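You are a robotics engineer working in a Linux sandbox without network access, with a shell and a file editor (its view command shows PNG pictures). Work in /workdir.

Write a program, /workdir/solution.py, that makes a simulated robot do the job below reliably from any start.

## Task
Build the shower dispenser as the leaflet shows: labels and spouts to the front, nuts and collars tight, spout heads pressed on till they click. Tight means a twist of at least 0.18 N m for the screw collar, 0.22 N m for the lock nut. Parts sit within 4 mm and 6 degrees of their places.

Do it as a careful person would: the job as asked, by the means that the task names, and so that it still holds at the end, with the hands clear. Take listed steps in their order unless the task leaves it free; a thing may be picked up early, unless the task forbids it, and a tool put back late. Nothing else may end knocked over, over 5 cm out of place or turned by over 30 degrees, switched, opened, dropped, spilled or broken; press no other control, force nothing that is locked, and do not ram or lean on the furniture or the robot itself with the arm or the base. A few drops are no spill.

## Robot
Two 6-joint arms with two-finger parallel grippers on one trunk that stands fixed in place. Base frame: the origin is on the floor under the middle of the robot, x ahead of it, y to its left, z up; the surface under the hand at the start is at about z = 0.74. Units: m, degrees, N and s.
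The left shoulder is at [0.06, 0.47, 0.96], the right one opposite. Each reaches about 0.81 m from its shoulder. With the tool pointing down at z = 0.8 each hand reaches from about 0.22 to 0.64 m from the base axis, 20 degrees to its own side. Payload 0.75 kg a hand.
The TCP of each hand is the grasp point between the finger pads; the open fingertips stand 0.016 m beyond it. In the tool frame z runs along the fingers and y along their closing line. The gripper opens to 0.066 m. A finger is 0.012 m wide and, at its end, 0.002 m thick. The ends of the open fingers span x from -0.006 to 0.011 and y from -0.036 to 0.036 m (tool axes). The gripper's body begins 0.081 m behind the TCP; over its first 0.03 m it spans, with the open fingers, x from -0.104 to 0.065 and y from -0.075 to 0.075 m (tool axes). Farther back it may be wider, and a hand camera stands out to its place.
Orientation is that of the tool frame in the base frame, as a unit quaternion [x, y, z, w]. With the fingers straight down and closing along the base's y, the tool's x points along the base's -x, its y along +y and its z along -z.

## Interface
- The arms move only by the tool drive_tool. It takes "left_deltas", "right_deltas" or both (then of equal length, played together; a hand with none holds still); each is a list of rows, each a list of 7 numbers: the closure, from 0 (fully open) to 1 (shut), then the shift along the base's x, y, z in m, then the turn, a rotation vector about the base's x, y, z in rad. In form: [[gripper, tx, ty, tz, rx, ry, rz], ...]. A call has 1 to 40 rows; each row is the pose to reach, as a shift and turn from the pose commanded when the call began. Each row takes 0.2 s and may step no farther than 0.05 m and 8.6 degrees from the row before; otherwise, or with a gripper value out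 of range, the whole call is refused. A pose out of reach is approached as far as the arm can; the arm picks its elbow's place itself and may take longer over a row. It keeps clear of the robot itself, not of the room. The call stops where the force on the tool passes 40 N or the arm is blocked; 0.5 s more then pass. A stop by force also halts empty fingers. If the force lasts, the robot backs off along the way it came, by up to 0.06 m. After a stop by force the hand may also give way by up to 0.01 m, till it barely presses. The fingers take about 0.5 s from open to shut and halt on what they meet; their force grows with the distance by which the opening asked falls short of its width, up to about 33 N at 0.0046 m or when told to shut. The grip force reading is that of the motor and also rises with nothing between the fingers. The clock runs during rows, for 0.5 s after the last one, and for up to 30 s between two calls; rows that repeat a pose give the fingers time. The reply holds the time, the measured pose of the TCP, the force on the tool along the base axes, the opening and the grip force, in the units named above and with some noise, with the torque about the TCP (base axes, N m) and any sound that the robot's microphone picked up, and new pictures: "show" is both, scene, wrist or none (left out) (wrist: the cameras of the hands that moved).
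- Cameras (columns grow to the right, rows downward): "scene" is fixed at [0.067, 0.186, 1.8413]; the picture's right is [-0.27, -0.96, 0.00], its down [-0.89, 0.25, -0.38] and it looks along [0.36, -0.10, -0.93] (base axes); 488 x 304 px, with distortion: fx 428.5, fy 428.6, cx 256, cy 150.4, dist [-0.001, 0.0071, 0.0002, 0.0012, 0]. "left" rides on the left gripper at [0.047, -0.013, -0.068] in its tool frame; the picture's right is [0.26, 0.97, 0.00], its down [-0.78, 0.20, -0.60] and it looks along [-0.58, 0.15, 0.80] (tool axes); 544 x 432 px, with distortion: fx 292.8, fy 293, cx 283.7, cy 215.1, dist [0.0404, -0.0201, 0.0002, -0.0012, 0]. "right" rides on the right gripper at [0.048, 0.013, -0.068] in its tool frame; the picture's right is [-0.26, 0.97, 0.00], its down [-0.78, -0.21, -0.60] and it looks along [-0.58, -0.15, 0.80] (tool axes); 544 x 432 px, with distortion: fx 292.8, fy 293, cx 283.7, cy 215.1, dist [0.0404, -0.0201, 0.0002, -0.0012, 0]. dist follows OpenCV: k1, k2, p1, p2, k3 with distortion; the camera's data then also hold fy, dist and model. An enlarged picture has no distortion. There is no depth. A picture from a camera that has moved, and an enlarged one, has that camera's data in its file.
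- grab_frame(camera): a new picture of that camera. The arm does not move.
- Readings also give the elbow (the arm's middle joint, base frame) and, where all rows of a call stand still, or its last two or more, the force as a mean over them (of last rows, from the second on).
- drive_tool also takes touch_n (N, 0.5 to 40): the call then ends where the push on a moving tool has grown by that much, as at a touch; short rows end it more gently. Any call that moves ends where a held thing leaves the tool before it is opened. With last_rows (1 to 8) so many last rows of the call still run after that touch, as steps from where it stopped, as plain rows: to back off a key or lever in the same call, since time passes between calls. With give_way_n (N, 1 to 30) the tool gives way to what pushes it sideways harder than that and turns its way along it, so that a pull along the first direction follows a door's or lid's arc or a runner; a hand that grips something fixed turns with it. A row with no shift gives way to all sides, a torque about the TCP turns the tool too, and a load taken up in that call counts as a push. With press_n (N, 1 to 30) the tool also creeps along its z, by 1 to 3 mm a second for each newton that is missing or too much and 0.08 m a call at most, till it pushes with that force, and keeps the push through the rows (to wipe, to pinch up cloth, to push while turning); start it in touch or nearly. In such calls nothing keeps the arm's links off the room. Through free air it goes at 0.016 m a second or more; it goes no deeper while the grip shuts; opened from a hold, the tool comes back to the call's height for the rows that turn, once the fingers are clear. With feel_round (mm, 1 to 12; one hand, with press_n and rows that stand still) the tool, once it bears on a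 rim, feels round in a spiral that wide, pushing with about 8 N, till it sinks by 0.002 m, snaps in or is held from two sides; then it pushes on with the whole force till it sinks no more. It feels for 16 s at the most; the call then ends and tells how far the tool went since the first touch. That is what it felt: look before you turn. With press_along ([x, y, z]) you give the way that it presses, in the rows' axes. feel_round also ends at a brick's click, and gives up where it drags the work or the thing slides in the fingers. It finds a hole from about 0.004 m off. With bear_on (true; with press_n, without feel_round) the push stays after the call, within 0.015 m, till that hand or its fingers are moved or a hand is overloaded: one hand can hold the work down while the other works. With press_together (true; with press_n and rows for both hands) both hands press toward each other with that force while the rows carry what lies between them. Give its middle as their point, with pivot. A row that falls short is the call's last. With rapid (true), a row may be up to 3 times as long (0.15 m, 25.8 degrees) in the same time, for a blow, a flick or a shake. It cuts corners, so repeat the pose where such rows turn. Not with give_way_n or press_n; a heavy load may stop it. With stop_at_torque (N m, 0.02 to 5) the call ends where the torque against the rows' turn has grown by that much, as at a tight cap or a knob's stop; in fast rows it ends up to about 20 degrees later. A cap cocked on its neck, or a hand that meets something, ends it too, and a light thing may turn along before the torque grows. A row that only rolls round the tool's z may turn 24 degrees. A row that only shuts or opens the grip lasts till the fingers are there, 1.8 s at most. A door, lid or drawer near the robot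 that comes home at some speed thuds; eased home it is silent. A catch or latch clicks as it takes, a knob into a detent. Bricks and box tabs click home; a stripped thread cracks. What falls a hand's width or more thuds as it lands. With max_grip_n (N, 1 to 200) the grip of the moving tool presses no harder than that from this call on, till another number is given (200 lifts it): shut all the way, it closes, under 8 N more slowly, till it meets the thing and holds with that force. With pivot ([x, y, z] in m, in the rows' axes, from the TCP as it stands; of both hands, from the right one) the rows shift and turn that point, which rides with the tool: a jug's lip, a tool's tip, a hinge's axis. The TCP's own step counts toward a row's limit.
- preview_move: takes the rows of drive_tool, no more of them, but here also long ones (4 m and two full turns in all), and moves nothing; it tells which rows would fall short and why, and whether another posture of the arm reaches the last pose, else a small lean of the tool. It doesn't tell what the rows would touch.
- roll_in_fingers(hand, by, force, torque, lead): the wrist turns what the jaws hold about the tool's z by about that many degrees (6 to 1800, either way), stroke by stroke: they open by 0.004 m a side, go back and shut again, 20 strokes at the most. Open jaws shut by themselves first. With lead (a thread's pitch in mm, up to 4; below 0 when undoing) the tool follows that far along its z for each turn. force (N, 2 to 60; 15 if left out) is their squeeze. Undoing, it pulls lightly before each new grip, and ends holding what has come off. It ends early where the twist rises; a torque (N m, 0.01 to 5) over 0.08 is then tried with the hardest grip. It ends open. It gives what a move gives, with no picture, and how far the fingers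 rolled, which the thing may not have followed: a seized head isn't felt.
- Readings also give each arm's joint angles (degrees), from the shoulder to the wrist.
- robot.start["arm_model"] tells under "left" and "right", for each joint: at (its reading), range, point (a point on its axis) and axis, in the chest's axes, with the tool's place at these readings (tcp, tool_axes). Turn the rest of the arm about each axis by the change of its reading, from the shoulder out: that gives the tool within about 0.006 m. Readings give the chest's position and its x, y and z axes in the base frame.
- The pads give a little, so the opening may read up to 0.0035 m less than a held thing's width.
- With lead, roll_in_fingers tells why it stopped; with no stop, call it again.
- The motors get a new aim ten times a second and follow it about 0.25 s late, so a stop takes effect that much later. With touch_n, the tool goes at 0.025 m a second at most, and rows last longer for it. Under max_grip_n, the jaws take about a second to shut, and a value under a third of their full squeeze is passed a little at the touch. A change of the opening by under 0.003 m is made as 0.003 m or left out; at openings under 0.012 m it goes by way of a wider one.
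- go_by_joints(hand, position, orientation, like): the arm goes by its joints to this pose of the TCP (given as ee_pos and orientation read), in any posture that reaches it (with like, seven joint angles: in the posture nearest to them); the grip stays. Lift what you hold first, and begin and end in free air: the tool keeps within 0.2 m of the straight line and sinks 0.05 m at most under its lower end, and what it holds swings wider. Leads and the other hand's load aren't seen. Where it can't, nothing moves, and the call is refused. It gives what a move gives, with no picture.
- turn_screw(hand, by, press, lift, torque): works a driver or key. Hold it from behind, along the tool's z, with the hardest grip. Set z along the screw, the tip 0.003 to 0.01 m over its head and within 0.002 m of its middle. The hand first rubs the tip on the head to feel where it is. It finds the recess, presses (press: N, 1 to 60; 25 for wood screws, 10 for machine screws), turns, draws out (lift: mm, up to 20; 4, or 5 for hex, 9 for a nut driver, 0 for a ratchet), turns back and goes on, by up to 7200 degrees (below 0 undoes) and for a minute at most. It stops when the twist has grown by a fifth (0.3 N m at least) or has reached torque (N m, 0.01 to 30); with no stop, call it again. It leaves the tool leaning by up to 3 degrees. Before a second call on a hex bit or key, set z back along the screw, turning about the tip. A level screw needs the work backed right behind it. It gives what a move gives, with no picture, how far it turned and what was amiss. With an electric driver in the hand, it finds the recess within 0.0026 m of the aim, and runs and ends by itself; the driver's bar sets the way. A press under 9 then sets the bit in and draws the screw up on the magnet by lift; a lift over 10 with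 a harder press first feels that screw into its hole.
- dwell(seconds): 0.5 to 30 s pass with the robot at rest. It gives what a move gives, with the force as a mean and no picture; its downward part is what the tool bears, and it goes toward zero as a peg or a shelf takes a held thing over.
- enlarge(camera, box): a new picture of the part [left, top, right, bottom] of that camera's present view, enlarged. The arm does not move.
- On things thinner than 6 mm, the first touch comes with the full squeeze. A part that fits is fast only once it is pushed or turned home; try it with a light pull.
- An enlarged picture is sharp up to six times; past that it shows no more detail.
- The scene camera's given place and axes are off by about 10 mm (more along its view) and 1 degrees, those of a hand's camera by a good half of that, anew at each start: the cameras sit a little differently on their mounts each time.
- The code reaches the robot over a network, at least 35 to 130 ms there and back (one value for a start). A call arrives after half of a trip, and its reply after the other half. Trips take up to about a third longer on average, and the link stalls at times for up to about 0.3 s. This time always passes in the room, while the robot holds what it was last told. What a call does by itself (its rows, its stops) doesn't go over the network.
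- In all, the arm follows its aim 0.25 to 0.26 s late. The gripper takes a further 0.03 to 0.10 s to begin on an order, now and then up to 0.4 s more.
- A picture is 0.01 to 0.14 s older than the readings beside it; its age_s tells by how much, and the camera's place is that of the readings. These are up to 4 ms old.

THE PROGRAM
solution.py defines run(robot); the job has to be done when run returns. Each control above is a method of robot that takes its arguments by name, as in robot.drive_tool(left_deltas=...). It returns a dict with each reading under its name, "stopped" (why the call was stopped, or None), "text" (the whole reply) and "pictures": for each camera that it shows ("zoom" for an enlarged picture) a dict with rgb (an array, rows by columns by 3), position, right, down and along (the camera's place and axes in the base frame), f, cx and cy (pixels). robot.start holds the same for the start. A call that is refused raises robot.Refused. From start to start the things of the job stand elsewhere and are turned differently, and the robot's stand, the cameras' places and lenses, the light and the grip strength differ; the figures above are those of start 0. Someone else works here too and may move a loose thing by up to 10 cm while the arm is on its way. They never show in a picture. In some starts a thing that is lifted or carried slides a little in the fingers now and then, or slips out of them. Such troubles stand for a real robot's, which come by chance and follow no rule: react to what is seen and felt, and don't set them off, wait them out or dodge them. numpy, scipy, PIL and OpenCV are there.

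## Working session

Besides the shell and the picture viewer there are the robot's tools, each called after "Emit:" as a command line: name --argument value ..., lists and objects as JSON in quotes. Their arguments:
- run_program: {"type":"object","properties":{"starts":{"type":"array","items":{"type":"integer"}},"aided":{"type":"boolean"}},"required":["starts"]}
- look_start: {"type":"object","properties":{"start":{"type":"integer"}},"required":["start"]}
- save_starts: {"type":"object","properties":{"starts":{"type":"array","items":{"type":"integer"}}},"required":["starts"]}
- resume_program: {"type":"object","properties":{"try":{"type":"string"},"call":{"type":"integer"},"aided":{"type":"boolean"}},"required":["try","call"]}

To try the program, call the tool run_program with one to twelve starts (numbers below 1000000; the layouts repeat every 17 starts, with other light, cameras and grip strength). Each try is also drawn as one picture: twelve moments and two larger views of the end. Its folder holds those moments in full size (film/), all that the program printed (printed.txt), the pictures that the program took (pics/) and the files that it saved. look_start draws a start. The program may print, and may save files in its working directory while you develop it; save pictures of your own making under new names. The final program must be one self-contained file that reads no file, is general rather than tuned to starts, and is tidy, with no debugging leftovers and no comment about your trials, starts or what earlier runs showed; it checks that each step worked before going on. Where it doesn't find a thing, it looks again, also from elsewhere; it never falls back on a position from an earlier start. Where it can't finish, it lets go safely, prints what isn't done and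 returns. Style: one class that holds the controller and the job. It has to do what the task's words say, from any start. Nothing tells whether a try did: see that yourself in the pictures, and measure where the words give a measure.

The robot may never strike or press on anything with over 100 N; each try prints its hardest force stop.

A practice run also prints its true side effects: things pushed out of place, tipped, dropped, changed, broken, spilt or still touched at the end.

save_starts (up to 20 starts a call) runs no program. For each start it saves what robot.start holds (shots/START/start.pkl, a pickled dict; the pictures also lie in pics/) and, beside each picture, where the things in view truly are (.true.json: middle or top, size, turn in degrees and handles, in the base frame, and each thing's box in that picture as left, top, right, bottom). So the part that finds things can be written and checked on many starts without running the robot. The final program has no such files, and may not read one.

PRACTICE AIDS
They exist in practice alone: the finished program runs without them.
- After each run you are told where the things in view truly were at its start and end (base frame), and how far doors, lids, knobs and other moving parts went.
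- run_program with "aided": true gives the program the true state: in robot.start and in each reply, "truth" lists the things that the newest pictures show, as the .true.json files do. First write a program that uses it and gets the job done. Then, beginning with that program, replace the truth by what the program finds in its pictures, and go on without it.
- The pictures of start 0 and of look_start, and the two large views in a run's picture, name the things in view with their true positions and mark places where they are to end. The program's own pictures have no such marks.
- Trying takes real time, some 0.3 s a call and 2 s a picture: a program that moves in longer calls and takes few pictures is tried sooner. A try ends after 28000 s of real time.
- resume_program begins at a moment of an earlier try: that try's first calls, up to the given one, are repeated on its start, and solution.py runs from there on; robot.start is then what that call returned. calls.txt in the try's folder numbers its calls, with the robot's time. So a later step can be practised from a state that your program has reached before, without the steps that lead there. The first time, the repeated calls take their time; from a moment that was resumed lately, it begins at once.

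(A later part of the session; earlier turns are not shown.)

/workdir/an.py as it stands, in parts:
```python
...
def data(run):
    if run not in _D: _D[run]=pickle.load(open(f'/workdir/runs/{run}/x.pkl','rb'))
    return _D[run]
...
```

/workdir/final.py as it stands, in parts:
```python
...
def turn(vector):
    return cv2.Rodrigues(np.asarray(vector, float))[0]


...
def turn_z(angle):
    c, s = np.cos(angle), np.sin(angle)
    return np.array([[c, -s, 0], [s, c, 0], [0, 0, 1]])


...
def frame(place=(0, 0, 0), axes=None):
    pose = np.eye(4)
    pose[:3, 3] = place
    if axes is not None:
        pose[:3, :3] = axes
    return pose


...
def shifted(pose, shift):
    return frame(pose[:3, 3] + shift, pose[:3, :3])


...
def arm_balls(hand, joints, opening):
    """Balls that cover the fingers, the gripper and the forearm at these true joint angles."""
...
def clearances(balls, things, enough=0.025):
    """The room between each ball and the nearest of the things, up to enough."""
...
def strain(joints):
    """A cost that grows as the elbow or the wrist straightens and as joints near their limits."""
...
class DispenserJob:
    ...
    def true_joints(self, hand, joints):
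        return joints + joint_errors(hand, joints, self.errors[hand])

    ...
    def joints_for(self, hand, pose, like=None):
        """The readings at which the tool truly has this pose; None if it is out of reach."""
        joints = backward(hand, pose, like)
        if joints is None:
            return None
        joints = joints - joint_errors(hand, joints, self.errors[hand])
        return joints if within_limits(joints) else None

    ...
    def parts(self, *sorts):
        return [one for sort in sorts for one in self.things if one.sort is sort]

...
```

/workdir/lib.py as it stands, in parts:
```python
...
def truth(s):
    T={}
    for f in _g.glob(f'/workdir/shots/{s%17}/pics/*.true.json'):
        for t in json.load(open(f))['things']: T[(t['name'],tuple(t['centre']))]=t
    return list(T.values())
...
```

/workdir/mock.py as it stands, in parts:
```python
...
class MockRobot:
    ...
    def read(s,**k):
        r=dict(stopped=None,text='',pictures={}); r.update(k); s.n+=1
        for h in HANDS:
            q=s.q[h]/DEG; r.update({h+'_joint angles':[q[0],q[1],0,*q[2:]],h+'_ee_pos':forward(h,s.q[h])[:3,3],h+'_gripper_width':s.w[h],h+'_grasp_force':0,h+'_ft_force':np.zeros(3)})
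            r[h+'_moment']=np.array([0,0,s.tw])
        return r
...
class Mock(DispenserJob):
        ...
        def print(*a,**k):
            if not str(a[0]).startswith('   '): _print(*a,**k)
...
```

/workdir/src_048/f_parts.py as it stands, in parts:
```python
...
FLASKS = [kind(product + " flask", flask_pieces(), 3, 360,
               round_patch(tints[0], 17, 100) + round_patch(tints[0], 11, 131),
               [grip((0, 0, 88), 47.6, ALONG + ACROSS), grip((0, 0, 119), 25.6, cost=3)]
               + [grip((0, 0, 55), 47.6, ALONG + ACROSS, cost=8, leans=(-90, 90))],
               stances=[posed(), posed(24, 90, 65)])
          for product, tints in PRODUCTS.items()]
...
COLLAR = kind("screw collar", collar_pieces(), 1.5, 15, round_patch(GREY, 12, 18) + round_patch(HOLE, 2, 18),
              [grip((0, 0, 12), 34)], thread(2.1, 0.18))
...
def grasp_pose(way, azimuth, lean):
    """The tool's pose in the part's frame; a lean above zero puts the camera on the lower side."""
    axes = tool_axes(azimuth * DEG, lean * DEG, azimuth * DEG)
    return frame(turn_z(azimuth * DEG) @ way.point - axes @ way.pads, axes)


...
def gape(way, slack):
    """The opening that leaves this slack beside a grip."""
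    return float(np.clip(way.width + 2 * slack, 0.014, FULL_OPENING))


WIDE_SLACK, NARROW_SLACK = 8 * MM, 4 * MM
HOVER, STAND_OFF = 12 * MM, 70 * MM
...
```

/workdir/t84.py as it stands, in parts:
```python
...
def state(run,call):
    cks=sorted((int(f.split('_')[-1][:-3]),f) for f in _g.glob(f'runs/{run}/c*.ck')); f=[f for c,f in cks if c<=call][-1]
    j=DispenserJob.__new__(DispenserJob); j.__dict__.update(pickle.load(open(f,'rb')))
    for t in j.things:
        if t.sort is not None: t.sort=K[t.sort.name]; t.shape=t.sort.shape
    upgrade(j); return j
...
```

```bash
cd /workdir; cat src/j_work.py; cat devjob.py
```

```text
    # ------------------------------------------------------------ following parts in pictures

    def fit_thing(self, views, one, spread, about=None, guesses=60):
        """Fit a thing's edges; it may shift and turn about a frame, by default its own, with this spread."""
        about = one.pose if about is None else about
        inner = inverse(about) @ one.pose
        views = [with_hue(view, one.sort) for view in views] if one.name.endswith("sign") else views
        others = [(other.shape, other.pose) for other in self.things
                  if other is not one and other.name != "table"
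                  and norm((other.pose - one.pose)[:2, 3]) < 0.3]

        def pose(values):
            return about @ nudge(values) @ inner

        def sight(view):
            return (view, lambda values: visible_edges(one.shape, pose(values), view.camera[:3, 3], others),
                    lambda values: inverse(view.camera) @ pose(values))

        fit = fit_edges([sight(view) for view in views], spread, guesses)
        fit.pose = pose(fit.values)
        return fit

    def see_resting(self, view, part, spread=4 * MM, rise=0.7 * MM, tilts=()):
        """Note the pose of a part that rests about where it is thought to.

        It is taken to have one of these tilts, or its spout to point another way, where that fits clearly better.
        """
        known = part.pose

        def fit_from(pose, reach):
            part.pose = pose
            spreads = [reach, reach, rise, 0.2 * DEG, 0.2 * DEG, yaw_spread(part, reach)]
            fit = self.fit_thing([view], part, spreads, frame(pose[:3, 3]))
            fit.pose, part.pose = frame(fit.pose[:3, 3], turn_z(fit.values[5]) @ pose[:3, :3]), known
            fit.evidence = fit.count * (fit.share - 0.35)
            return fit

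        fit, rivals = fit_from(known, spread), [fit_from(known @ tilt, spread) for tilt in tilts]
        if part.sort is HEAD and fit.share > 0.4:
            rivals = [fit_from(fit.pose @ frame(axes=turn_z(angle * DEG)), 2 * MM) for angle in range(10, 360, 10)]
        rival = max(rivals, key=lambda each: each.evidence, default=fit)
        if rival.share > 0.45 and rival.evidence > fit.evidence + 0.06 * fit.count:
            fit = rival
        if fit.share < 0.3:
            raise RuntimeError("the %s is not where it was" % part.name)
        part.pose, part.share = fit.pose, fit.share

    def holds(self, hand):
        load = self.loads[hand]
        return bool(load) and self.opening(hand) > least_width(load.way)

    def fit_load(self, view, load):
        """The best fit of a held part; it is taken to have slid only where that fits clearly better."""
        part = load.part
        known = self.tool(view.hand) @ load.hold @ load.spot

        def fit_from(drop, lean, shift, tilt):
            about = shifted(known, -drop * MM * UP) @ frame(axes=turn_y(lean * DEG))
            part.pose = about @ inverse(load.spot)
            turns = tilt if load.way.is_round else 0.4
            spread = [shift * MM, 0.3 * MM, shift * MM, 0.25 * DEG, tilt * DEG, turns * DEG]
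            fit = self.fit_thing([view], part, spread, about, 100)
            slide = gap(self.tool(view.hand) @ load.first_hold @ load.spot, fit.pose @ load.spot) / MM
            fit.merit = fit.share - 0.05 * max(0.0, slide[2] - 1.2) - 0.04 * max(0.0, abs(slide[0]) - 2)
            return fit

        fit, slid = fit_from(0, 0, 0.7, 0.8), fit_from(0, 0, 3.5, 4)
        near = max(fit.merit, slid.merit)
        if near < max(0.45, 0.85 * load.share):
            is_big = norm(part.shape.high - part.shape.low) > 0.08
            drops, leans = ((0, 5, 10, 15), range(-12, 13, 6)) if is_big else ((0, 3), range(-36, 37, 9))
            far = max((fit_from(drop, lean, 2.5, 3) for drop in drops for lean in leans), key=lambda each: each.merit)
            slid = far if far.merit > near + 0.12 else slid
        part.pose = self.tool(view.hand) @ load.hold
        return slid if slid.merit > fit.merit + 0.06 else fit

    def see_load(self, hand):
        """Look how the part sits in the fingers."""
        load = self.loads[hand]
        if not self.holds(hand):
            raise RuntimeError("the %s slipped out" % load.part.name)
        play = gap(load.spot, load.grasp @ load.hold @ load.spot) * (1, 0, 1, 0, 1, load.way.is_round)
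        load.hold = inverse(load.grasp) @ load.spot @ nudge(play) @ inverse(load.spot)
        fit = self.fit_load(self.look(hand), load)
        if fit.share > 0.3:
            load.part.pose, load.hold, load.share = fit.pose, inverse(self.tool(hand)) @ fit.pose, fit.share

    # ------------------------------------------------------------ picking and placing

    def approach(self, leg):
        """Bring the open fingers before a part and look at it; gives whether it is turned as the leg expects."""
        part, hand = leg.part, leg.hand
        self.park(other_hand(hand))
        if part.sort.thread and leg.place.rise and is_started(part, leg.place):
            part.pose = frame(part.pose[:3, 3], leg.place.pose[:3, :3])
        expected = part.pose
        if part.shape.high[1] > 0.05:
            self.see_resting(self.peer(part.pose[:3, 3], [hand]), part)
        self.set_fingers({hand: leg.gape}, max_grip_n=200)
        for move, distance, spread in ((self.travel, STAND_OFF, 4 * MM), (self.glide, 0.028, 2 * MM)):
            move(hand, part.pose @ grasp_pose(leg.way, leg.azimuth, leg.lean) @ frame((0, 0, -distance)))
            self.see_resting(self.look(hand), part, spread)
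            if norm(gap(expected, part.pose)[3:]) > 9 * DEG:
                return False
        return True

    def reach_for(self, leg):
        """Bring the open fingers round a part; they keep off what they meet under it."""
        part, hand, grasp = leg.part, leg.hand, grasp_pose(leg.way, leg.azimuth, leg.lean)
        goal = part.pose @ grasp
        self.glide(hand, goal, 8 * MM)
        if bears_down(self.reply, hand):
            goal = shifted(goal, (self.tool(hand)[2, 3] - goal[2, 3] + 1 * MM) * UP)
            self.glide(hand, goal)
        self.steady(hand, goal, leg.way.pads, 1.2 * MM, 2)
        if gap(self.tool(hand), part.pose @ grasp)[2] > 5 * MM:
            raise RuntimeError("the fingers do not get round the %s" % part.name)

    def grasp(self, leg):
        part, hand, way = leg.part, leg.hand, leg.way
        self.reach_for(leg)
        self.set_fingers({hand: 0})
        if not least_width(way) < self.opening(hand) < way.width + 2.5 * MM:
            raise RuntimeError("the fingers missed the %s" % part.name)
        hold = inverse(self.tool(hand)) @ part.pose
        self.loads[hand] = SimpleNamespace(part=part, way=way, width=self.opening(hand), share=0.6,
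                                           grasp=grasp_pose(way, leg.azimuth, leg.lean), hold=hold, first_hold=hold,
                                           spot=frame(axes=turn_z(leg.azimuth * DEG)) @ frame(way.point))

    def pick(self, leg):
        self.grasp(leg)
        self.glide(leg.hand, shifted(self.tool(leg.hand), (leg.part.depth + HOVER) * UP), 8 * MM)
        self.see_load(leg.hand)

    def tool_for(self, hand, pose, height=0.0):
        """The tool's pose that puts the load at a pose, or so far above it."""
        return shifted(pose, height * UP) @ inverse(self.loads[hand].hold)

    def lower(self, hand, pose):
        """Lower the load step by step till it is down or held up; gives its height over the pose."""
        part = self.loads[hand].part
        height = aim = (part.pose - pose)[2, 3]
        while height > 1.5 * MM and height - aim < 6.5 * MM:
            aim = min(max(height - 10 * MM, -3 * MM), aim - 2 * MM)
            stopped = self.glide(hand, self.tool_for(hand, pose, aim), 3 * MM, free=False)["stopped"]
            if stopped or not self.holds(hand):
                raise RuntimeError("the %s was stopped or slipped on its way down" % part.name)
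            height = (part.pose - pose)[2, 3]
        return height

    def insert(self, hand, pose, depth, short, patience=18 * DEG):
        """Bring the load down into a place until it is less than short of it; gives where it went in.

        Where it sticks it is tried in a spiral, at first round the spot where it got deepest and then round the place.
        That ends where the load has tipped by more than its patience.
        """
        load, height = self.loads[hand], depth + 3 * MM
        middle, least, count = np.zeros(3), np.inf, 0
        for tap in range(32 if depth else 2):
            self.see_load(hand)
            if tilt_of(load.grasp @ load.hold) > patience:
                break
            if tap == 14:
                middle, least, count = np.zeros(3), 0.0, 0
            aside = middle + turn_z(2.4 * tap) @ (0.65 * MM * np.sqrt(count), 0, 0)
            tried = pose @ frame(aside, turn_z(0.3 * DEG * np.sin(tap)))
            above = self.tool_for(hand, tried, height)
            self.glide(hand, above, 6 * MM)
            self.steady(hand, above, load.hold[:3, 3], (1.2 if tap else 0.7) * MM, 3)
            stuck = self.lower(hand, tried)
            if stuck < max(short, min(0.2 * MM * tap, 3.5 * MM)):
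                return tried
            if stuck < least - 1 * MM:
                middle, least, count = aside, stuck, min(count, 1)
            height, count = stuck + 5 * MM, count + 1
            self.glide(hand, self.tool_for(hand, tried, height), 6 * MM, free=False)
        raise RuntimeError("the %s does not go into its place" % load.part.name)

    def let_go(self, hand, way):
        """Open the fingers and draw them back, or else up, as far as the arm reaches."""
        self.loads[hand] = None
        self.set_fingers({hand: gape(way, NARROW_SLACK)})
        for length, step in ((0.03, 8 * MM), (STAND_OFF - 0.03, 0.015)):
            tool = self.tool(hand)
            for back in (-tool[:3, 2], unit(UP - tool[:3, 2]), UP, unit(shoulder_of(hand) - tool[:3, 3])):
                if self.joints_for(hand, shifted(tool, length * back), self.joints[hand]) is not None:
                    self.glide(hand, shifted(tool, length * back), step)
                    break

    def press_on(self, hand, pose):
        """Press the load down, harder and harder, until it clicks; then turn it to the pose."""
        part = self.loads[hand].part
        for force in range(7, 26, 3):
            if not part.clicked:
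                goal = self.line_to(hand, self.tool_for(hand, pose), 1)[-1]
                lead = -force * jacobian(hand, goal, pose[:3, 3])[2] / STIFFNESS
                self.drive({hand: [goal] * 3}, free=False, lead=lead)
        if not part.clicked:
            raise RuntimeError("the %s does not click" % part.name)
        for _ in range(4):
            self.glide(hand, self.tool_for(hand, pose), 4 * MM, free=False)
            self.see_load(hand)
            if abs(gap(pose, part.pose)[5]) < 1 * DEG:
                break

    def carry(self, leg):
        """Take a part to the leg's place, fasten it there if it is to be, and look how it sits."""
        part, hand, place = leg.part, leg.hand, leg.place
        pose = place.pose @ frame(axes=turn_z((leg.end_azimuth - leg.azimuth) * DEG))
        screwed = place.rise and part.sort.thread
        if screwed and is_started(part, place):
            self.reach_for(leg)
        elif place.rise and is_started(part, place):
            self.grasp(leg)
            self.see_load(hand)
        else:
            self.pick(leg)
            self.travel(hand, self.tool_for(hand, pose, place.depth + HOVER))
            entered = self.insert(hand, shifted(pose, place.rise * UP), place.depth - place.rise, place.short)
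            pose = frame((pose[:3, 3] + entered[:3, 3] - place.rise * UP) / 2, pose[:3, :3])
        if screwed:
            self.screw_on(leg, frame(pose[:3, 3], place.pose[:3, :3]))
        elif place.rise:
            self.press_on(hand, pose)
        self.let_go(hand, leg.way)
        part.pose, part.depth = pose, place.depth
        self.see_resting(self.look(hand), part, 2 * MM, 1.5 * MM)
exec(open('/workdir/lib.py').read())
class Dev(DispenserJob):
    def __init__(s,robot):
        sys.stdout=open('log.txt','w',buffering=1); s.views=[]; s.t0=time.time(); s.tag=''; s.extra={}
        super().__init__(robot)
    def look(s,hand,box=None):
        v=super().look(hand,box); v.tag=s.tag; v.call=s.robot.n; v.meta={k:x for k,x in vars(v).items() if k not in('rgb','free','blurred','beside','wanted')}; s.views.append(v.meta); s.lastview=v
        return v
    def zoom_at(s,hand,P,k):
        p=dict(cx=283.7,cy=215.1,f=292.8); c=apply(inverse(s.tool(hand)@s.mount(hand)),P)
        u=p['cx']+p['f']*c[0]/c[2]; v=p['cy']+p['f']*c[1]/c[2]; w,h=544/k/2,432/k/2
        u=np.clip(u,w,544-w); v=np.clip(v,h,432-h); return s.look(hand,[u-w,v-h,u+w,v+h])
    def save(s,name='x'):
        pickle.dump(dict(views=s.views,sightings=s.sightings,mounts=s.mounts,errors=s.errors,base=s.base,extra=s.extra,rec=s.robot.rec if isinstance(s.robot,Count) else None,moves=getattr(s,'moves',None)),open(name+'.pkl','wb'))
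def loadx(path):
    D=pickle.load(open(_g.glob(path+'/x.pkl')[0],'rb')); D['views']=[unpack(d) for d in D['views']]; return D
def which(robot):
    p=robot.start['left_ee_pos']+robot.start['right_ee_pos'] if isinstance(robot.start['left_ee_pos'],list) else np.r_[robot.start['left_ee_pos'],robot.start['right_ee_pos']]
    P=[pickle.load(open(f'/workdir/shots/{s}/start.pkl','rb')) for s in range(17)]
    return int(np.argmin([norm(np.r_[q['left_ee_pos'],q['right_ee_pos']]-p) for q in P]))
CORN=np.array([(x,y,z) for x in (-.104,.07) for y in (-.075,.075) for z in (-.06,-.13)]+[(0,-.035,.016),(0,.035,.016)])
def offline(path):
    D=loadx(path); j=DispenserJob.__new__(DispenserJob); j.__dict__.update(D); j.drifts={h:np.zeros(6) for h in HANDS}; return j
SIGN,FLASK=SIGNS[0],FLASKS[0]
KIND={'flask':FLASK,'sign':SIGN,'pan':PAN,'grid':GRID,'yoke':YOKE,'nut':NUT,'insert':PUMP,'collar':COLLAR,'head':HEAD}
def furnish(j,s,extra=()):
    """dev: things from the truth"""
    j.things=j.things[:2]+[thing('base',BASE,j.base),thing('leaflet',LEAFLET,j.base@frame((.19,0,0),turn_y(20*DEG)))]
    for t in truth(s):
        k=KIND[t['name'].split()[-1]]; P=flat(*t['centre'][:2],(t['yaw']+90)*DEG,{SIGN.name:.744,PUMP.name:.748,YOKE.name:.752}.get(k.name,.74))
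        if k is HEAD: P=P@frame((.0165,0,0))
        p=thing(t['name'],k.shape,P,k); p.depth={SIGN.name:.01,PUMP.name:.119}.get(k.name,0.); j.things.append(p)
    for k,x,y,a in extra: j.things.append(thing(k.name,k.shape,flat(x,y,a*DEG),k))
    for k,S in ((SIGN,SIGN_RACK),(PUMP,PUMP_RACK),(YOKE,YOKE_RESTS)):
        Q=[p.pose for p in j.things if p.sort is k]; c=np.mean([q[:2,3] for q in Q],0); j.things.append(thing(k.name+' rack',S,flat(*c,yaw_of(Q[0]))))
def parts(j,k): return [p for p in j.things if p.sort is k]
def legstr(l): return f'{l.hand[0]} g{round(l.way.width*1e3)} lean{l.lean} az{l.azimuth}>{l.end_azimuth} c{l.cost:.1f}'
class Count:
    def __init__(s,r,n=0): s.r=r; s.n=n; s.rec=[(n,'start',{},{a:b for a,b in r.start.items() if a not in('pictures','arm_model')})]; s.start=r.start; s.Refused=r.Refused
    def __getattr__(s,k):
        f=getattr(s.r,k)
        def g(**kw):
            s.n+=1; r=f(**kw)
            s.rec.append((s.n,k,kw,{a:b for a,b in r.items() if a!='pictures'})); return r
        return g
def upgrade(s):
    for t in s.things:
        t.shape={'base':BASE,'table':TABLE_TOP,'platform':PLATFORM}.get(t.name,t.shape); t.clicked=getattr(t,'clicked',False); t.share=getattr(t,'share',1); t.failures=[f for f in getattr(t,'failures',[]) if len(f)==4]
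        if t.name=='platform': s.platform=t
class Lab(Dev):
    def __init__(s,robot,resume=None):
        if resume is None: super().__init__(Count(robot)); s.npic=0; return
        sys.stdout=open('log.txt','w',buffering=1); s.__dict__.update(pickle.load(open(resume,'rb'))); s.views=[]; s.t0=time.time(); s.robot=Count(robot,s.ncall)
        K={k.name:k for k in list(KIND.values())+SIGNS+FLASKS+[LEAFLET]}
        for t in s.things:
            if t.sort is not None: t.sort=K[t.sort.name]; t.shape=t.sort.shape
        upgrade(s)
    def mark(s,name):
        s.ncall=s.robot.n; d={k:v for k,v in s.__dict__.items() if k not in('robot','views','moves','lastview')}; d['reply']={k:v for k,v in s.reply.items() if k!='pictures'}
        pickle.dump(d,open(f'{name}_{s.ncall}.ck','wb')); print('== MARK',name,s.ncall,'real',round(time.time()-s.t0),'cpu',round(time.process_time()),'sim',round(s.reply['t']))
    quiet=False
    def candidates(s,*a):
        s.quiet=True; F=super().candidates(*a); s.quiet=False; P=F[0].pose
        print(' cand',a[0].name,[f'{f.worth:.2f}/{f.share:.2f}' for f in F],f3(P[:3,3],1e3),round(yaw_of(P)/DEG),round(tilt_of(P)/DEG)); return F
    def fit_thing(s,views,one,spread,about=None,guesses=60):
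        f=super().fit_thing(views,one,spread,about,guesses)
        if s.quiet: return f
        s.npic+=1; v=views[0]
        print(f'  fit#{s.npic} {one.name} rest share {f.share:.2f} n{f.count}',six(f.values),s.tr(SimpleNamespace(name=one.name,pose=f.pose,shape=one.shape,sort=one.sort)))
        s.lastview.meta.setdefault('fits',[]).append((s.npic,one.name,one.pose,f.pose,about,spread)); return f
    def approach(s,l):
        p=l.part; s.mark('c%02d'%s.ncarry); s.ncarry+=1
        print('CARRY',p.name,legstr(l),'span',l.span if p.sort.thread else '','to',f3(gap(s.base,l.place.pose)[:3],1e3)); s.place=l.place; return super().approach(l)
    def see_resting(s,v,p,*a,**k):
        s.quiet=True; P=p.pose
        try: super().see_resting(v,p,*a,**k)
        except RuntimeError: s.npic+=1; print(f'  fit#{s.npic} {p.name} rest FAILED',s.tr(p)); v.meta.setdefault('fits',[]).append((s.npic,p.name,P,P,P,a)); raise
        finally: s.quiet=False
        s.npic+=1; g=gap(frame(P[:3,3]),p.pose@frame(axes=P[:3,:3].T)); print(f'  fit#{s.npic} {p.name} rest share {p.share:.2f}',six(g),s.tr(p),'UPSET' if norm(g[3:])>9*DEG else ''); v.meta.setdefault('fits',[]).append((s.npic,p.name,P,p.pose,P,a))
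    def carry(s,l):
        p=l.part; super().carry(l); print(' RESULT',p.name,six(gap(l.place.pose,p.pose)),s.tr(p))
    ncarry=0
    def read_label(s,f,V):
        n=s.robot.n; r=super().read_label(f,V); print(' label',f.name,f3(f.faces),'calls',s.robot.n-n,'yaw',round(yaw_of(f.pose)/DEG)); return r
    def see_load(s,h):
        s.quiet=True; V=len(s.views); L=s.loads[h]; H=L.hold; super().see_load(h); s.quiet=False; v=s.lastview; s.npic+=1; p=L.part
        print(f'  fit#{s.npic} {p.name} held share {L.share:.2f}',six(gap(H@L.spot,L.hold@L.spot)),'tilt %.1f'%(tilt_of(p.pose)/DEG),s.tr(p)); v.meta.setdefault('fits',[]).append((s.npic,p.name,s.tool(h)@H,p.pose,s.tool(h)@H@L.spot,[0]*5+[L.way.is_round]))
    def lower(s,h,pose):
        r=super().lower(h,pose); s.ntap+=1; L=s.loads[h]; print(f'  TAP {s.ntap} stuck {r*1e3:.1f} at',six(gap(s.place.pose,L.part.pose))[[0,1,3,4,5]],s.tr(L.part)); return r
    def insert(s,*a):
        s.ntap=0; r=super().insert(*a); print(' INSERTED',s.loads[a[0]].part.name,'taps',s.ntap); return r
    def tr(s,p):
        T=[t for t in getattr(s,'truth',None) or [] if t['name']==p.name]
        if not T: return ''
        c=apply(p.pose,(p.shape.low+p.shape.high)/2); t=min(T,key=lambda t:norm(t['centre']-c))
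        return 'true-est %s yaw %d tilt %s'%(f3(t['centre']-c,1e3).round(1),wrap(t['yaw']+90-yaw_of(p.pose)/DEG,p.sort.period),t.get('tilt',0))
    def twist(s,h,pose,grasp,a,b,**o):
        r=super().twist(h,pose,grasp,a,b,**o)
        if s.closures[h]==1: print(f'   tw {a-r:.0f}/{a-b:.0f} M{s.torque(h):.2f} w{s.opening(h)*1e3:.1f} z{((s.tool(h)@inverse(grasp))[2,3]-pose[2,3])*1e3:.1f}','STOP' if s.reply['stopped'] else '')
        return r
    def go_on(s,last=99):
        K={k.name:k for k in list(KIND.values())+SIGNS+FLASKS+[LEAFLET]}
        s.steps=[[(K[k.name],seat) for k,seat in st] for st in s.steps]
        for st in s.steps[:last]:
            if not all(seat.filled for _,seat in st): s.do_step(st)
    def glide(s,hand,pose,step=.015,**o):
        r=super().glide(hand,pose,step,**o); L=s.loads[hand]; p=L.hold[:3,3] if L else np.array([.003,0,.009]); T=s.tool(hand)
        print(f'   {s.robot.n} glide{"" if o.get("free",True) else "*"} z{(apply(pose,p)[2]-TABLE)*1e3:.1f} miss',f3(apply(T,p)-apply(pose,p),1e3),'rot',f3(rotvec(T@inverse(pose))/DEG),'Fz %.1f'%r[hand+'_ft_force'][2],r['stopped'] or ''); return r
    def drive(s,paths,free=True,lead=0.,**o):
        b={h:(s.joints[h].copy(),s.aims[h].copy(),s.aims_along(h,paths[h],lead)[-1]) for h in paths}; r=super().drive(paths,free,lead,**o)
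        for h in paths: s.moves.append(dict(n=s.robot.n,hand=h,q0=b[h][0],aim0=b[h][1],aim=b[h][2],path=np.array(paths[h]),q=s.joints[h].copy(),after=s.aims[h].copy(),free=free,stopped=r['stopped'],F=r[h+'_ft_force'],M=r[h+'_moment'],load=s.loads[h] and s.loads[h].part.name))
        return r
    moves=[]
    def set_fingers(s,o,**k):
        r=super().set_fingers(o,**k); print('   fingers',{h:(round(w*1e3),r[h+'_gripper_width'],r[h+'_grasp_force']) for h,w in o.items()}); return r
    def note(s,r):
        if 'truth' in r: s.truth=r['truth']
        if r.get('heard'): print('   HEARD',r['heard'])
        if r.get('stopped') and 'torque' not in r['stopped']: print('   STOPPED',r['stopped'])
        return super().note(r)
    def relink(s):
        for L in s.loads.values():
            if L: assert any(L.part is t for t in s.things)
    def at(s,x,y,z,d): return berth(s.base@frame(np.array([x,y,z])*MM),d*MM)
    def do(s,p,goal,rests=None):
        for k in range(3):
            try:
                l=s.plan_leg(p,goal,rests); print(p.name,legstr(l)); print(' result',six(s.carry(p,l)))
                if l.place is goal: break
            except RuntimeError as e:
                print(' SETBACK',e)
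                for h in HANDS:
                    if s.loads[h]: s.let_go(h); k=9
                if k==9: break
        s.mark(p.name.replace(' ','_'))
def fits(run,ids,out='v/a.png',cols=4,scale=.7):
    d=_g.glob(f'/workdir/runs/{run:03d}_*')[0] if isinstance(run,int) else run
    sheet([cv2.imread(f'{d}/fit{i:03d}.jpg')[...,::-1] for i in ids],out,cols,scale)
def observe(j,h,P,want,d=.3,n=3000):
    """dev: put the idle camera at about this direction of view"""
    o=HANDS[1-HANDS.index(h)]; B=arm_balls(o,j.true_joints(o,j.joints[o]),.066); rng=np.random.default_rng(0); best=None
    for t in range(n):
        az=np.arctan2(want[1],want[0])+rng.normal()*.4
        M=j.viewpoint(h,P,tool_axes(az+rng.normal()*.3,rng.uniform(0,70)*DEG,az),d*rng.uniform(.9,1.3)); q=j.joints_for(h,M)
        if q is None or q[2]<30*DEG: continue
        c=norm(unit(P-(M@j.mount(h))[:3,3])-unit(np.array(want,float)))
        if best is not None and c>best[0] or j.room(h,q)<.02: continue
        A=arm_balls(h,j.true_joints(h,q),.066)
        if (np.linalg.norm(A[:,None,:3]-B[None,:,:3],axis=2)-A[:,None,3]-B[None,:,3]).min()>.07: best=(c,q)
    j.travel(h,best[1])
def peek(j,h,P,k=6):
    v=j.zoom_at(h,P,k); j.npic+=1; cv2.imwrite(f'fit{j.npic:03d}.jpg',cv2.putText(gam(v.rgb)[::-1,::-1,::-1].copy(),f'{j.npic} c{j.robot.n}',(5,20),0,.6,(0,255,255),2)); print('  peek',j.npic)
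def plot(series,out='v/a.png',W=1300,H=170):
    """series: list of (name, [arrays])"""
    ims=[]
    for name,ys in series:
        im=np.full((H,W,3),255,np.uint8); lo=min(np.min(y) for y in ys); hi=max(np.max(y) for y in ys)+1e-9
        st=10**np.floor(np.log10((hi-lo)/2)); st*=5 if (hi-lo)/st>12 else 2 if (hi-lo)/st>7 else 1
        Y=lambda v:H-8-(np.asarray(v)-lo)/(hi-lo)*(H-16)
        for g in np.arange(np.ceil(lo/st)*st,hi,st): cv2.line(im,(45,int(Y(g))),(W,int(Y(g))),(210,210,210)); cv2.putText(im,'%g'%round(g,4),(0,int(Y(g))+4),0,.4,(0,0,0))
        for y,c in zip(ys,((255,0,0),(0,0,255),(0,150,0),(0,150,200))):
            P=np.c_[50+np.arange(len(y))*(W-60)/max(1,len(y)-1),Y(y)].astype(np.int32); cv2.polylines(im,[P],False,c,1,cv2.LINE_AA)
            for q in P: cv2.circle(im,tuple(q),2,c,-1)
        cv2.putText(im,name,(W-200,14),0,.5,(0,0,0)); ims.append(im)
    cv2.imwrite(out,np.vstack(ims))
def scatter(panels,out='v/a.png',W=440,H=330,cols=3):
    ims=[]
    for name,sets in panels:
        im=np.full((H,W,3),255,np.uint8); A=np.concatenate([np.c_[x,y] for x,y in sets if len(x)]); lo=np.percentile(A,.3,0); hi=np.percentile(A,99.7,0)+1e-9
        P=lambda x,y:(int(40+(x-lo[0])/(hi[0]-lo[0])*(W-50)),int(H-20-(y-lo[1])/(hi[1]-lo[1])*(H-30)))
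        for a in (0,1):
            st=10**np.floor(np.log10((hi[a]-lo[a])/2)); st*=5 if (hi[a]-lo[a])/st>14 else 2 if (hi[a]-lo[a])/st>7 else 1
            for g in np.arange(np.ceil(lo[a]/st)*st,hi[a],st):
                p,q=(P(g,lo[1]),P(g,hi[1])) if a==0 else (P(lo[0],g),P(hi[0],g)); cv2.line(im,p,q,(220,220,220)); cv2.putText(im,'%g'%round(g,4),(p[0]-8,H-5) if a==0 else (0,p[1]+4),0,.38,(0,0,0))
        for (x,y),c in zip(sets,((255,0,0),(0,0,255),(0,150,0),(0,150,200),(200,0,200),(0,0,0))):
            for u,v in zip(x,y): cv2.circle(im,P(u,v),1,c,-1)
        cv2.putText(im,name,(50,14),0,.5,(0,0,0)); ims.append(im)
    while len(ims)%cols: ims.append(ims[0]*0)
    cv2.imwrite(out,np.vstack([np.hstack(ims[i:i+cols]) for i in range(0,len(ims),cols)]))
class Dropper(Lab):
    """dev: lets each part fall once at the start of its way"""
    kinds=('sign','flask','nut','collar','head','yoke','grid','pan'); armed=False; chance=.3
    def pick(s,leg):
        super().pick(leg); p=leg.part; s.armed=p.name.split()[-1] in s.kinds and not getattr(p,'dropped',False) and np.random.default_rng().random()<s.chance; p.dropped=True
    def travel(s,hand,goal):
        if not (s.armed and s.loads[hand]): return super().travel(hand,goal)
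        s.armed=False; L=s.loads[hand]; q=s.joints_for(hand,goal); path=None if q is None else s.route(hand,s.joints[hand],q)
        if path is None: return super().travel(hand,goal)
        k=int(s.random.integers(1,3)); f=s.robot.drive_tool; z0=L.part.pose[2,3]
        def g(**kw):
            for r in kw[hand+'_deltas'][k:]: r[0]=max(0,1-(L.way.width+.008)/.066)
            return f(**kw)
        s.robot.drive_tool=g
        try: s.drive({hand:path[:4]})
        finally: del s.robot.drive_tool
        s.set_fingers({hand:0}); print('DROPPED',L.part.name,'row',k); raise RuntimeError('dropped')
    def find_again(s,p,places):
        try: super().find_again(p,places); print('FOUND',p.name,f3(p.pose[:3,3],1e3),'tilt',round(tilt_of(p.pose)/DEG),s.tr(p))
        except RuntimeError as e:
            print('LOST',p.name,[(t['centre'],t.get('tilt',0)) for t in s.truth if t['name']==p.name]); s.unknown=[]; raise
    def do_step(s,step):
        while not all(seat.filled for _,seat in step):
            try: super().do_step(step)
            except RuntimeError as e:
                sort,seat=next(x for x in step if not x[1].filled); seat.filled=True; print('SKIPPED',sort.name,e)
                if 'flask' in sort.name or 'yoke' in sort.name: raise
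```

```bash
cd /workdir; sed -n 60,95p src/f_parts.py; cat > t91.py <<'E'
exec(open('/workdir/t84.py').read().split("\nif __name__=='__main__':\n  n=0")[0])
D=data('048_start224'); 
for r in D['rec'][:1]:
    for t in r[3].get('truth',[]):
        if 'collar' in t['name']: print(t['name'],t['centre'])
for c in (110,245,339,362,394,987):
    j=state('048_start224',c); j.unknown=[]
    p=max(j.parts(COLLAR),key=lambda p:p.pose[0,3])
    print('== ',c,[ (t.name[:9],np.round(t.pose[:2,3],3).tolist()) for t in j.parts(*FLASKS)])
    near=[o for o in j.things if o is not p]
    R=[]
    for az in range(0,360,10):
      for lean in range(-70,71,10):
        for side in range(-20,21,10):
          way=COLLAR.grips[0]
          pose=p.pose@frame(way.point)@frame(axes=turn_z(az*DEG)@turn((side*DEG,0,0))@turn_z(-az*DEG))@frame(-way.point)@grasp_pose(way,az,lean)
          room=1; st=0; q=None
          for sh in (HOVER*UP,0,-.03*pose[:3,2],-STAND_OFF*pose[:3,2]):
            q=j.joints_for('right',shifted(pose,sh),q)
            if q is None: room=-1; break
            st=max(st,strain(q))
            b=arm_balls('right',j.true_joints('right',q),gape(way,NARROW_SLACK))
            cl=[(clearances(b,[o],.02).min(),o.name) for o in near]; 
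            if min(cl)[0]<room: room,nm=min(cl)
          if room>-.01: R.append((round(room*1e3,1),az,lean,side,round(st,1),nm))
    R.sort(reverse=True); print([r for r in R if r[4]<20][:8]); print([r for r in R if r[3]==0][:8])
E
time python t91.py
```

```text
    for y in POCKETS:
        pieces += ring(15.1, 4, 0, y)
    return pieces + ring(4, 4, 0, POSTS[0]) + ring(4, 4, 0, POSTS[1])


def nut_pieces():
    pieces = ring(13.2, 17.5) + ring(3.3, 17.5) + flank(13.7, 7, 16) + ring(13.7, 6) + rod(13.7, 6, 17)
    return pieces + flank(7, 0.5, 5.5) + ring(7, 0) + rod(7, 0, 6)


def pump_pieces():
    pieces = drum(4, 134.5, 152) + drum(7, 121.5, 134.5) + drum(12.9, 118.6, 121.5)
    return pieces + flank(8, 100, 118) + rod(8, 90, 118) + flank(2.4, 1, 70) + rod(2.4, 0, 90)


def collar_pieces():
    return ring(16.5, 18.3) + ring(7.6, 18.3) + flank(17, 1, 16) + ring(17, 0.3) + rod(17, 0, 17.5)


def head_pieces():
    pieces = ring(13.5, 19) + rod(13.5, 15, 19) + ring(11.4, 0.5) + flank(11.4, 1, 9) + rod(11.4, 0, 19)
    return pieces + rounded(-46.1, -11, -5, 5, 13.2, 19, 1.5)


def leaflet_pieces():
    pieces = line((0, -210, 0), (0, 210, 0)) + box(0, 100, -210, 210, 0, 301)
    return pieces + line((0, -210, 0), (0, -210, 301)) + line((0, 210, 0), (0, 210, 301))


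def grip(point, width, azimuths=range(0, 360, 15), depth=9, cost=0.0, leans=None):
    """A way to hold a part: a point of it that goes round with the tool's azimuth, and its place on the pads."""
    is_round = len(azimuths) > 4
    return SimpleNamespace(point=np.array(point) * MM, width=width * MM, azimuths=azimuths, is_round=is_round,
                           leans=leans or (LEANS if is_round else range(-55, 71, 5)), cost=cost,
                           pads=np.array([3, 0, depth]) * MM)

screw collar [0.597, -0.19, 0.749]
screw collar [0.528, -0.319, 0.749]
==  110 [('shampoo f', [0.547, 0.221]), ('condition', [0.663, -0.124]), ('body wash', [0.638, 0.062])]
[(np.float64(-1.4), 160, 0, -10, np.float64(1.4), 'base'), (np.float64(-1.4), 150, 0, -10, np.float64(1.2), 'base'), (np.float64(-4.4), 340, 10, 10, np.float64(0.6), 'base'), (np.float64(-4.5), 130, 10, -10, np.float64(1.4), 'base'), (np.float64(-5.1), 220, -10, -10, np.float64(1.3), 'base'), (np.float64(-5.2), 330, 0, 10, np.float64(1.3), 'base'), (np.float64(-5.2), 120, 20, -10, np.float64(1.2), 'rack'), (np.float64(-5.6), 40, 10, 10, np.float64(1.6), 'base')]
[(np.float64(-3.2), 170, -10, 0, inf, 'base'), (np.float64(-4.5), 350, 10, 0, inf, 'base'), (np.float64(-6.2), 70, 10, 0, np.float64(1.7), 'base'), (np.float64(-7.6), 0, 20, 0, np.float64(0.5), 'base'), (np.float64(-7.8), 230, -10, 0, np.float64(1.0), 'base'), (np.float64(-7.9), 180, -10, 0, np.float64(1.3), 'base'), (np.float64(-8.1), 160, -10, 0, inf, 'base'), (np.float64(-8.9), 240, -10, 0, np.float64(1.1), 'base')]
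==  245 [('shampoo f', [0.547, 0.221]), ('condition', [0.663, -0.124]), ('body wash', [0.638, 0.062])]
[(np.float64(-1.4), 160, 0, -10, np.float64(1.4), 'base'), (np.float64(-1.4), 150, 0, -10, np.float64(1.2), 'base'), (np.float64(-4.4), 340, 10, 10, np.float64(0.6), 'base'), (np.float64(-4.5), 130, 10, -10, np.float64(1.4), 'base'), (np.float64(-5.1), 220, -10, -10, np.float64(1.3), 'base'), (np.float64(-5.2), 330, 0, 10, np.float64(1.3), 'base'), (np.float64(-5.2), 120, 20, -10, np.float64(1.2), 'rack'), (np.float64(-5.6), 40, 10, 10, np.float64(1.6), 'base')]
[(np.float64(-3.2), 170, -10, 0, inf, 'base'), (np.float64(-4.5), 350, 10, 0, inf, 'base'), (np.float64(-6.2), 70, 10, 0, np.float64(1.7), 'base'), (np.float64(-7.6), 0, 20, 0, np.float64(0.5), 'base'), (np.float64(-7.8), 230, -10, 0, np.float64(1.0), 'base'), (np.float64(-7.9), 180, -10, 0, np.float64(1.3), 'base'), (np.float64(-8.1), 160, -10, 0, inf, 'base'), (np.float64(-8.9), 240, -10, 0, np.float64(1.1), 'base')]
==  339 [('shampoo f', [0.547, 0.221]), ('condition', [0.539, -0.066]), ('body wash', [0.54, -0.138])]
[(np.float64(-5.7), 170, 0, -20, np.float64(0.6), 'base'), (np.float64(-5.9), 170, 0, -10, np.float64(1.7), 'base'), (np.float64(-6.4), 160, 0, -10, np.float64(1.4), 'body wash flask'), (np.float64(-7.7), 150, 10, -20, np.float64(0.8), 'base'), (np.float64(-7.9), 50, 20, 10, np.float64(0.5), 'base'), (np.float64(-8.0), 0, 20, 20, np.float64(0.2), 'base'), (np.float64(-8.1), 220, -10, -10, np.float64(1.3), 'body wash flask'), (np.float64(-8.2), 140, 10, -20, np.float64(0.5), 'body wash flask')]
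[(np.float64(-6.6), 170, -10, 0, inf, 'body wash flask'), (np.float64(-8.3), 180, -10, 0, np.float64(1.3), 'body wash flask'), (np.float64(-9.2), 100, 20, 0, inf, 'base'), (np.float64(-9.7), 260, -30, 0, np.float64(0.3), 'rack')]
==  362 [('shampoo f', [0.54, 0.005]), ('condition', [0.539, -0.066]), ('body wash', [0.54, -0.138])]
[(np.float64(-5.7), 170, 0, -20, np.float64(0.6), 'base'), (np.float64(-5.9), 170, 0, -10, np.float64(1.7), 'base'), (np.float64(-6.4), 160, 0, -10, np.float64(1.4), 'body wash flask'), (np.float64(-7.7), 150, 10, -20, np.float64(0.8), 'base'), (np.float64(-7.9), 50, 20, 10, np.float64(0.5), 'base'), (np.float64(-8.0), 0, 20, 20, np.float64(0.2), 'base'), (np.float64(-8.1), 220, -10, -10, np.float64(1.3), 'body wash flask'), (np.float64(-8.2), 140, 10, -20, np.float64(0.5), 'body wash flask')]
[(np.float64(-6.6), 170, -10, 0, inf, 'body wash flask'), (np.float64(-8.3), 180, -10, 0, np.float64(1.3), 'body wash flask'), (np.float64(-9.2), 100, 20, 0, inf, 'base'), (np.float64(-9.7), 260, -30, 0, np.float64(0.3), 'rack')]
==  394 [('shampoo f', [0.54, 0.005]), ('condition', [0.539, -0.066]), ('body wash', [0.54, -0.138])]
[(np.float64(-9.7), 260, -30, 0, np.float64(0.3), 'rack'), (np.float64(-9.8), 140, 20, -20, np.float64(1.2), 'rack'), (np.float64(-9.9), 120, 20, -10, np.float64(1.2), 'body wash flask')]
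[(np.float64(-9.7), 260, -30, 0, np.float64(0.3), 'rack')]
==  987 [('shampoo f', [0.54, 0.005]), ('condition', [0.539, -0.066]), ('body wash', [0.54, -0.138])]
[(np.float64(-9.7), 260, -30, 0, np.float64(0.3), 'rack')]
[(np.float64(-9.7), 260, -30, 0, np.float64(0.3), 'rack')]
real	0m28.491s
user	0m28.478s
sys	0m0.084s
```

```bash
cd /workdir; cat > t92.py <<'E'
exec(open('/workdir/lib.py').read())
import os
for s in sorted(int(x) for x in os.listdir('shots')):
    T=truth(s); b=[t for t in T if 'base' in t['name']]
    print(s,s%17,[ (t['name'][:4],t['centre'][:2]) for t in T if 'collar' in t['name']], [t['centre'] for t in b])
E
python t92.py; ls -d runs/*_start{3,20,105,122,207,224} 2>/dev/null; for r in $(ls -d runs/*_start{3,20,105,122,207} 2>/dev/null); do echo $r; grep -h "cand screw collar" $r/log.txt 2>/dev/null| head -3 | cut -c1-150;  tail -1 $r/log.txt 2>/dev/null| cut -c1-100; done | tail -60
```

```text
0 0 [('scre', [0.391, -0.139]), ('scre', [0.4, -0.295])] []
1 1 [('scre', [0.581, -0.264]), ('scre', [0.437, -0.363])] []
2 2 [('scre', [0.379, -0.209]), ('scre', [0.389, -0.278])] []
3 3 [('scre', [0.597, -0.19]), ('scre', [0.528, -0.319])] []
4 4 [('scre', [0.455, -0.094]), ('scre', [0.456, -0.187])] []
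5 5 [('scre', [0.483, -0.215]), ('scre', [0.502, -0.278])] []
6 6 [('scre', [0.397, -0.181]), ('scre', [0.384, -0.234])] []
7 7 [('scre', [0.539, -0.185]), ('scre', [0.458, -0.314])] []
8 8 [('scre', [0.381, -0.291]), ('scre', [0.387, -0.371]), ('scre', [0.423, -0.437])] []
9 9 [('scre', [0.396, -0.106]), ('scre', [0.482, -0.198])] []
10 10 [('scre', [0.416, -0.261]), ('scre', [0.398, -0.362])] []
11 11 [('scre', [0.399, -0.175]), ('scre', [0.423, -0.232])] []
12 12 [('scre', [0.572, -0.177]), ('scre', [0.514, -0.268])] []
13 13 [('scre', [0.387, -0.207]), ('scre', [0.38, -0.283])] []
14 14 [('scre', [0.5, -0.194]), ('scre', [0.389, -0.302])] []
15 15 [('scre', [0.432, -0.146]), ('scre', [0.436, -0.217])] []
16 16 [('scre', [0.461, -0.2]), ('scre', [0.45, -0.289])] []
runs/005_start3
runs/006_start3
runs/008_start3
runs/024_start3
runs/028_start20
runs/029_start20
runs/032_start105
runs/043_start122
runs/047_start207
runs/048_start224
runs/005_start3
runs/006_start3
go right 14 [ 1.11 -0.96 -1.51 -0.17  1.75  0.47] None 22.4
runs/008_start3
right base [537.7  -66.44 740.  ] [-0.06 -0.58  0.41  0.55 -0.29  0.43 -0.    0.22 -0.17  0.88  0.5 
runs/024_start3
runs/028_start20
== MARK survey 114 145
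runs/029_start20
runs/032_start105
 cand screw collar ['0.23/0.47', '0.20/0.43', '0.20/0.44'] [ 531.41 -315.83  739.71] 6 0
 cand screw collar ['0.20/0.43', '0.20/0.44', '0.00/0.13'] [ 599.06 -185.64  739.34] -8 0
 cand screw collar ['0.20/0.44', '0.00/0.13', '0.00/0.11'] [ 527.88 -398.57  739.87] -8 0

runs/043_start122
 cand screw collar ['0.21/0.40', '0.21/0.44', '0.19/0.44'] [ 598.49 -186.34  740.35] 6 0
 cand screw collar ['0.21/0.44', '0.19/0.44', '0.00/0.14'] [ 530.82 -316.09  739.78] -8 0
 cand screw collar ['0.19/0.44', '0.00/0.14', '0.00/0.29'] [ 527.58 -398.7   740.  ] 6 0

runs/047_start207
 cand screw collar ['0.31/0.57', '0.29/0.56', '0.27/0.58'] [ 529.54 -315.71  740.32] 6 0
 cand screw collar ['0.29/0.56', '0.27/0.58', '0.00/0.32'] [ 598.08 -186.03  739.86] -8 0
 cand screw collar ['0.27/0.58', '0.00/0.32', '0.00/0.16'] [ 526.83 -398.74  739.75] 6 0
DONE 690 1857
```

```bash
cd /workdir; sed -n 1,60p src/f_parts.py; grep -n "def grasp_pose" -A12 src/*.py; grep -n "def tool_axes" -A10 src/*.py; grep -n "^LEANS\|^HOVER\|SLACK =\|^STAND_OFF\|^TOOL_LENGTH\|^RELAY_COST" src/*.py; for d in runs/0{3,4}*; do if [ -f $d/log.txt ] && [ $(grep -c "RESULT spout head" $d/log.txt) -ge 3 ]; then s=${d##*start}; echo -n "$((s%17)):$(basename $d) "; fi; done | tr ' ' '\n' | sort -n | tr '\n' ' '
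```

```text
# ---------------------------------------------------------------- the parts, in millimetres
# Every part stands on z = 0 with its front toward -x.

POCKETS = (72, 0, -72)
POSTS = (132, -132)
LEANS = (-40, -25, -12, 0, 10, 20, 30, 40, 50, 60, 70)


def base_pieces():
    pieces = rect(-112, 38, -152, 152, 6) + rect(-112, 38, -152, 152, 0.5) + box(-112, 38, -152, 152, 0, 6)
    pieces += rect(-50, 34, -110, 110, 36) + box(-50, -25, -110, 110, 0, 36) + box(25, 34, -110, 110, 0, 36)
    pieces += rect(-104.5, -55.7, -101.5, 101.5, 12) + rect(-104.5, -55.7, -101.5, 101.5, 6)
    pieces += box(-111, -104.5, -109.5, 109.5, 0, 12) + box(-55.7, -50, -109.5, 109.5, 0, 12)
    for s in (-1, 1):
        pieces += line((-111, s * 109.5, 12), (-50, s * 109.5, 12)) + box(-111, -50, s * 101.5, s * 109.5, 0, 12)
        pieces += box(-25, 25, s * 25, s * 47, 0, 36) + box(-25, 25, s * 97, s * 110, 0, 36)
        pieces += ring(3.5, 7.5, -95.2, s * 135) + ring(3.5, 7.5, -45.2, s * 135)
        pieces += drum(6.9, 6, 112.3, 0, s * 132) + drum(2.6, 112.3, 125.3, 0, s * 132)
    for y in POCKETS:
        pieces += rect(-24.9, 24.9, y - 24.9, y + 24.9, 36) + rect(-24.9, 24.9, y - 24.9, y + 24.9, 6.5)
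        pieces += rect(-45, -39, y - 21.4, y + 21.4, 36)
    return pieces


def pan_pieces():
    pieces = rect(-23, 23, -100, 100, 18, 4) + rect(-20.5, 20.5, -97.5, 97.5, 18, 3) + rect(-23, 23, -100, 100, 0.5, 4)
    for s in (-1, 1):
        pieces += box(s * 20.5, s * 23, -100, 100, 0, 18) + box(-23, 23, s * 97.5, s * 100, 0, 18)
    return pieces + box(-23, 23, -100, 100, 0, 2)


def grid_pieces():
    pieces = rect(-17.3, 17.3, -93.8, 93.8, 10.6) + box(-17.3, 17.3, -93.8, 93.8, 0, 10.6)
    pieces += rounded(-2.95, 2.95, -19.1, 19.1, 0, 28, 0.8)
    for s in (-1, 1):
        for x in (6.15, 9.9, 13.55):
            pieces += line((s * x, -88, 10.6), (s * x, 88, 10.6))
        for y in np.r_[-5:0, 1:6] * 15.33:
            pieces += line((-4.5, y + s * 1.96, 10.6), (4.5, y + s * 1.96, 10.6))
    return pieces


def sign_pieces():
    pieces = rect(-2.4, 2.4, -20.5, 20.5, 34) + rect(-2.4, 2.4, -20.5, 20.5, 0) + box(-2.4, 2.4, -20.5, 20.5, 0, 34)
    for x, y in itertools.product((-2.4, 2.4), (-20.5, 20.5)):
        pieces += line((x, y, 0), (x, y, 34))
    return pieces


def flask_pieces():
    pieces = rounded(-24, 24, -24, 24, 0, 100, 5)
    return pieces + ring(12.9, 131) + ring(9.6, 131) + flank(13, 104, 129) + rod(12.8, 0, 131)


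def yoke_pieces():
    pieces = rect(-24, 24, -148, 148, 4, 3)
    for s in (-1, 1):
        pieces += box(s * 14, s * 24, -148, 148, 0, 4)
        pieces += box(-24, 24, s * 15, s * 57, 0, 4) + box(-24, 24, s * 87, s * 148, 0, 4)
    for y in POCKETS:
src/f_parts.py:233:def grasp_pose(way, azimuth, lean):
src/f_parts.py-234-    """The tool's pose in the part's frame; a lean above zero puts the camera on the lower side."""
src/f_parts.py-235-    axes = tool_axes(azimuth * DEG, lean * DEG, azimuth * DEG)
src/f_parts.py-236-    return frame(turn_z(azimuth * DEG) @ way.point - axes @ way.pads, axes)
src/f_parts.py-237-
src/f_parts.py-238-
src/f_parts.py-239-def least_width(way):
src/f_parts.py-240-    """The least opening that the fingers read with the part between them."""
src/f_parts.py-241-    return max(0.4 * MM, way.width - 5 * MM)
src/f_parts.py-242-
src/f_parts.py-243-
src/f_parts.py-244-def gape(way, slack):
src/f_parts.py-245-    """The opening that leaves this slack beside a grip."""
src/e_arm.py:99:def tool_axes(yaw=0.0, lean=0.0, toward=0.0):
src/e_arm.py-100-    """The tool pointing down, turned by yaw, then leaned so that its tip swings toward an azimuth."""
src/e_arm.py-101-    return turn(lean * np.array([np.sin(toward), -np.cos(toward), 0])) @ turn_z(yaw) @ np.diag([-1.0, 1, -1])
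src/e_arm.py-102-
src/e_arm.py-103-
src/e_arm.py-104-def joint_path(hand, start, end, step=0.034, count=1):
src/e_arm.py-105-    """Joint angles along the way from start to end, near enough to each other to be rows."""
src/e_arm.py-106-    poses = [forward(hand, start + (end - start) * share) for share in np.linspace(0, 1, 9)]
src/e_arm.py-107-    gaps = np.array([gap(*pair) for pair in zip(poses, poses[1:])])
src/e_arm.py-108-    shift, swing = (8 * np.linalg.norm(part, axis=1).max() for part in (gaps[:, :3], gaps[:, 3:]))
src/e_arm.py-109-    count = int(np.ceil(max(count, shift / step, swing / (3.2 * step))))
src/f_parts.py:6:LEANS = (-40, -25, -12, 0, 10, 20, 30, 40, 50, 60, 70)
src/f_parts.py:249:WIDE_SLACK, NARROW_SLACK = 8 * MM, 4 * MM
src/f_parts.py:250:HOVER, STAND_OFF = 12 * MM, 70 * MM
src/f_parts.py:252:RELAY_COST = 5
0:043_start119 1:043_start120 1:046_start205 2:043_start121 2:048_start223 4:043_start123 4:044_start140 5:032_start107 5:043_start124 5:044_start141 6:037_start108 6:044_start142 7:037_start109 7:044_start143 7:048_start211 8:037_start110 8:044_start144 8:048_start212 9:037_start111 9:042_start111 9:044_start145 9:048_start213 10:037_start112 10:044_start146 10:048_start214 11:043_start130 11:048_start215 12:037_start114 12:044_start148 12:048_start216 13:046_start200 13:048_start217 14:037_start116 14:044_start150 14:048_start218 15:043_start117 15:044_start151 15:048_start219 16:043_start118 16:048_start220 
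```

```bash
cd /workdir; ls runs/048_start224/pics | head -150 | tr '\n' ' ' | sed 's/[0-9]*_[a-z]*.json//g'; cat t70.py
```

```text
 000_left.png  000_right.png  000_scene.png  004_left.png  005_right.png  007_left.png  008_right.png  010_left.png  011_right.png  014_left.png  018_left.png  020_left.png  023_left.png  025_left.png  028_left.png  031_left.png  033_left.png  036_left.png  038_left.png  040_left.png  043_left.png  045_left.png  048_left.png  050_left.png  053_left.png  056_left.png  058_left.png  061_left.png  065_right.png  068_right.png  070_right.png  073_right.png  076_right.png  078_right.png  081_right.png  083_right.png  086_right.png  088_right.png  091_right.png  093_right.png  096_right.png  098_right.png  100_right.png  103_right.png  1051_right.png  1054_right.png  1056_right.png  105_right.png  1060_right.png  1062_right.png  107_right.png  109_right.png  1110_right.png  1112_right.png  1114_right.png  1116_right.png  1118_right.png  1120_right.png  1122_right.png  1124_right.png  1126_right.png  1128_right.png  1130_right.png  1132_right.png  1135_right.png  1137_right.png  1139_right.png  113_left.png  1141_right.png  1143_right.png  1145_right.png  1147_right.png  1149_right.png  114_right.png  1151_right.png exec(open('/workdir/t33.py').read().split("\nif __name__=='__main__':\n    j=from")[0])
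import traceback
for n in eval(sys.argv[1]):
    j=from_ck(_g.glob(f'runs/03[27]_start{n}/c00*')[0],n); t0=time.time(); print('\nstart',n,'layout',n%17)
    try:
        for st in j.leaflet_steps()[:int(sys.argv[2])]: j.do_step(st)
    except Exception: print(traceback.format_exc()[-900:])
    print('\n cpu',round(time.time()-t0),'sim',round(j.robot.t),'calls',j.robot.n,'pics',j.robot.np)
```

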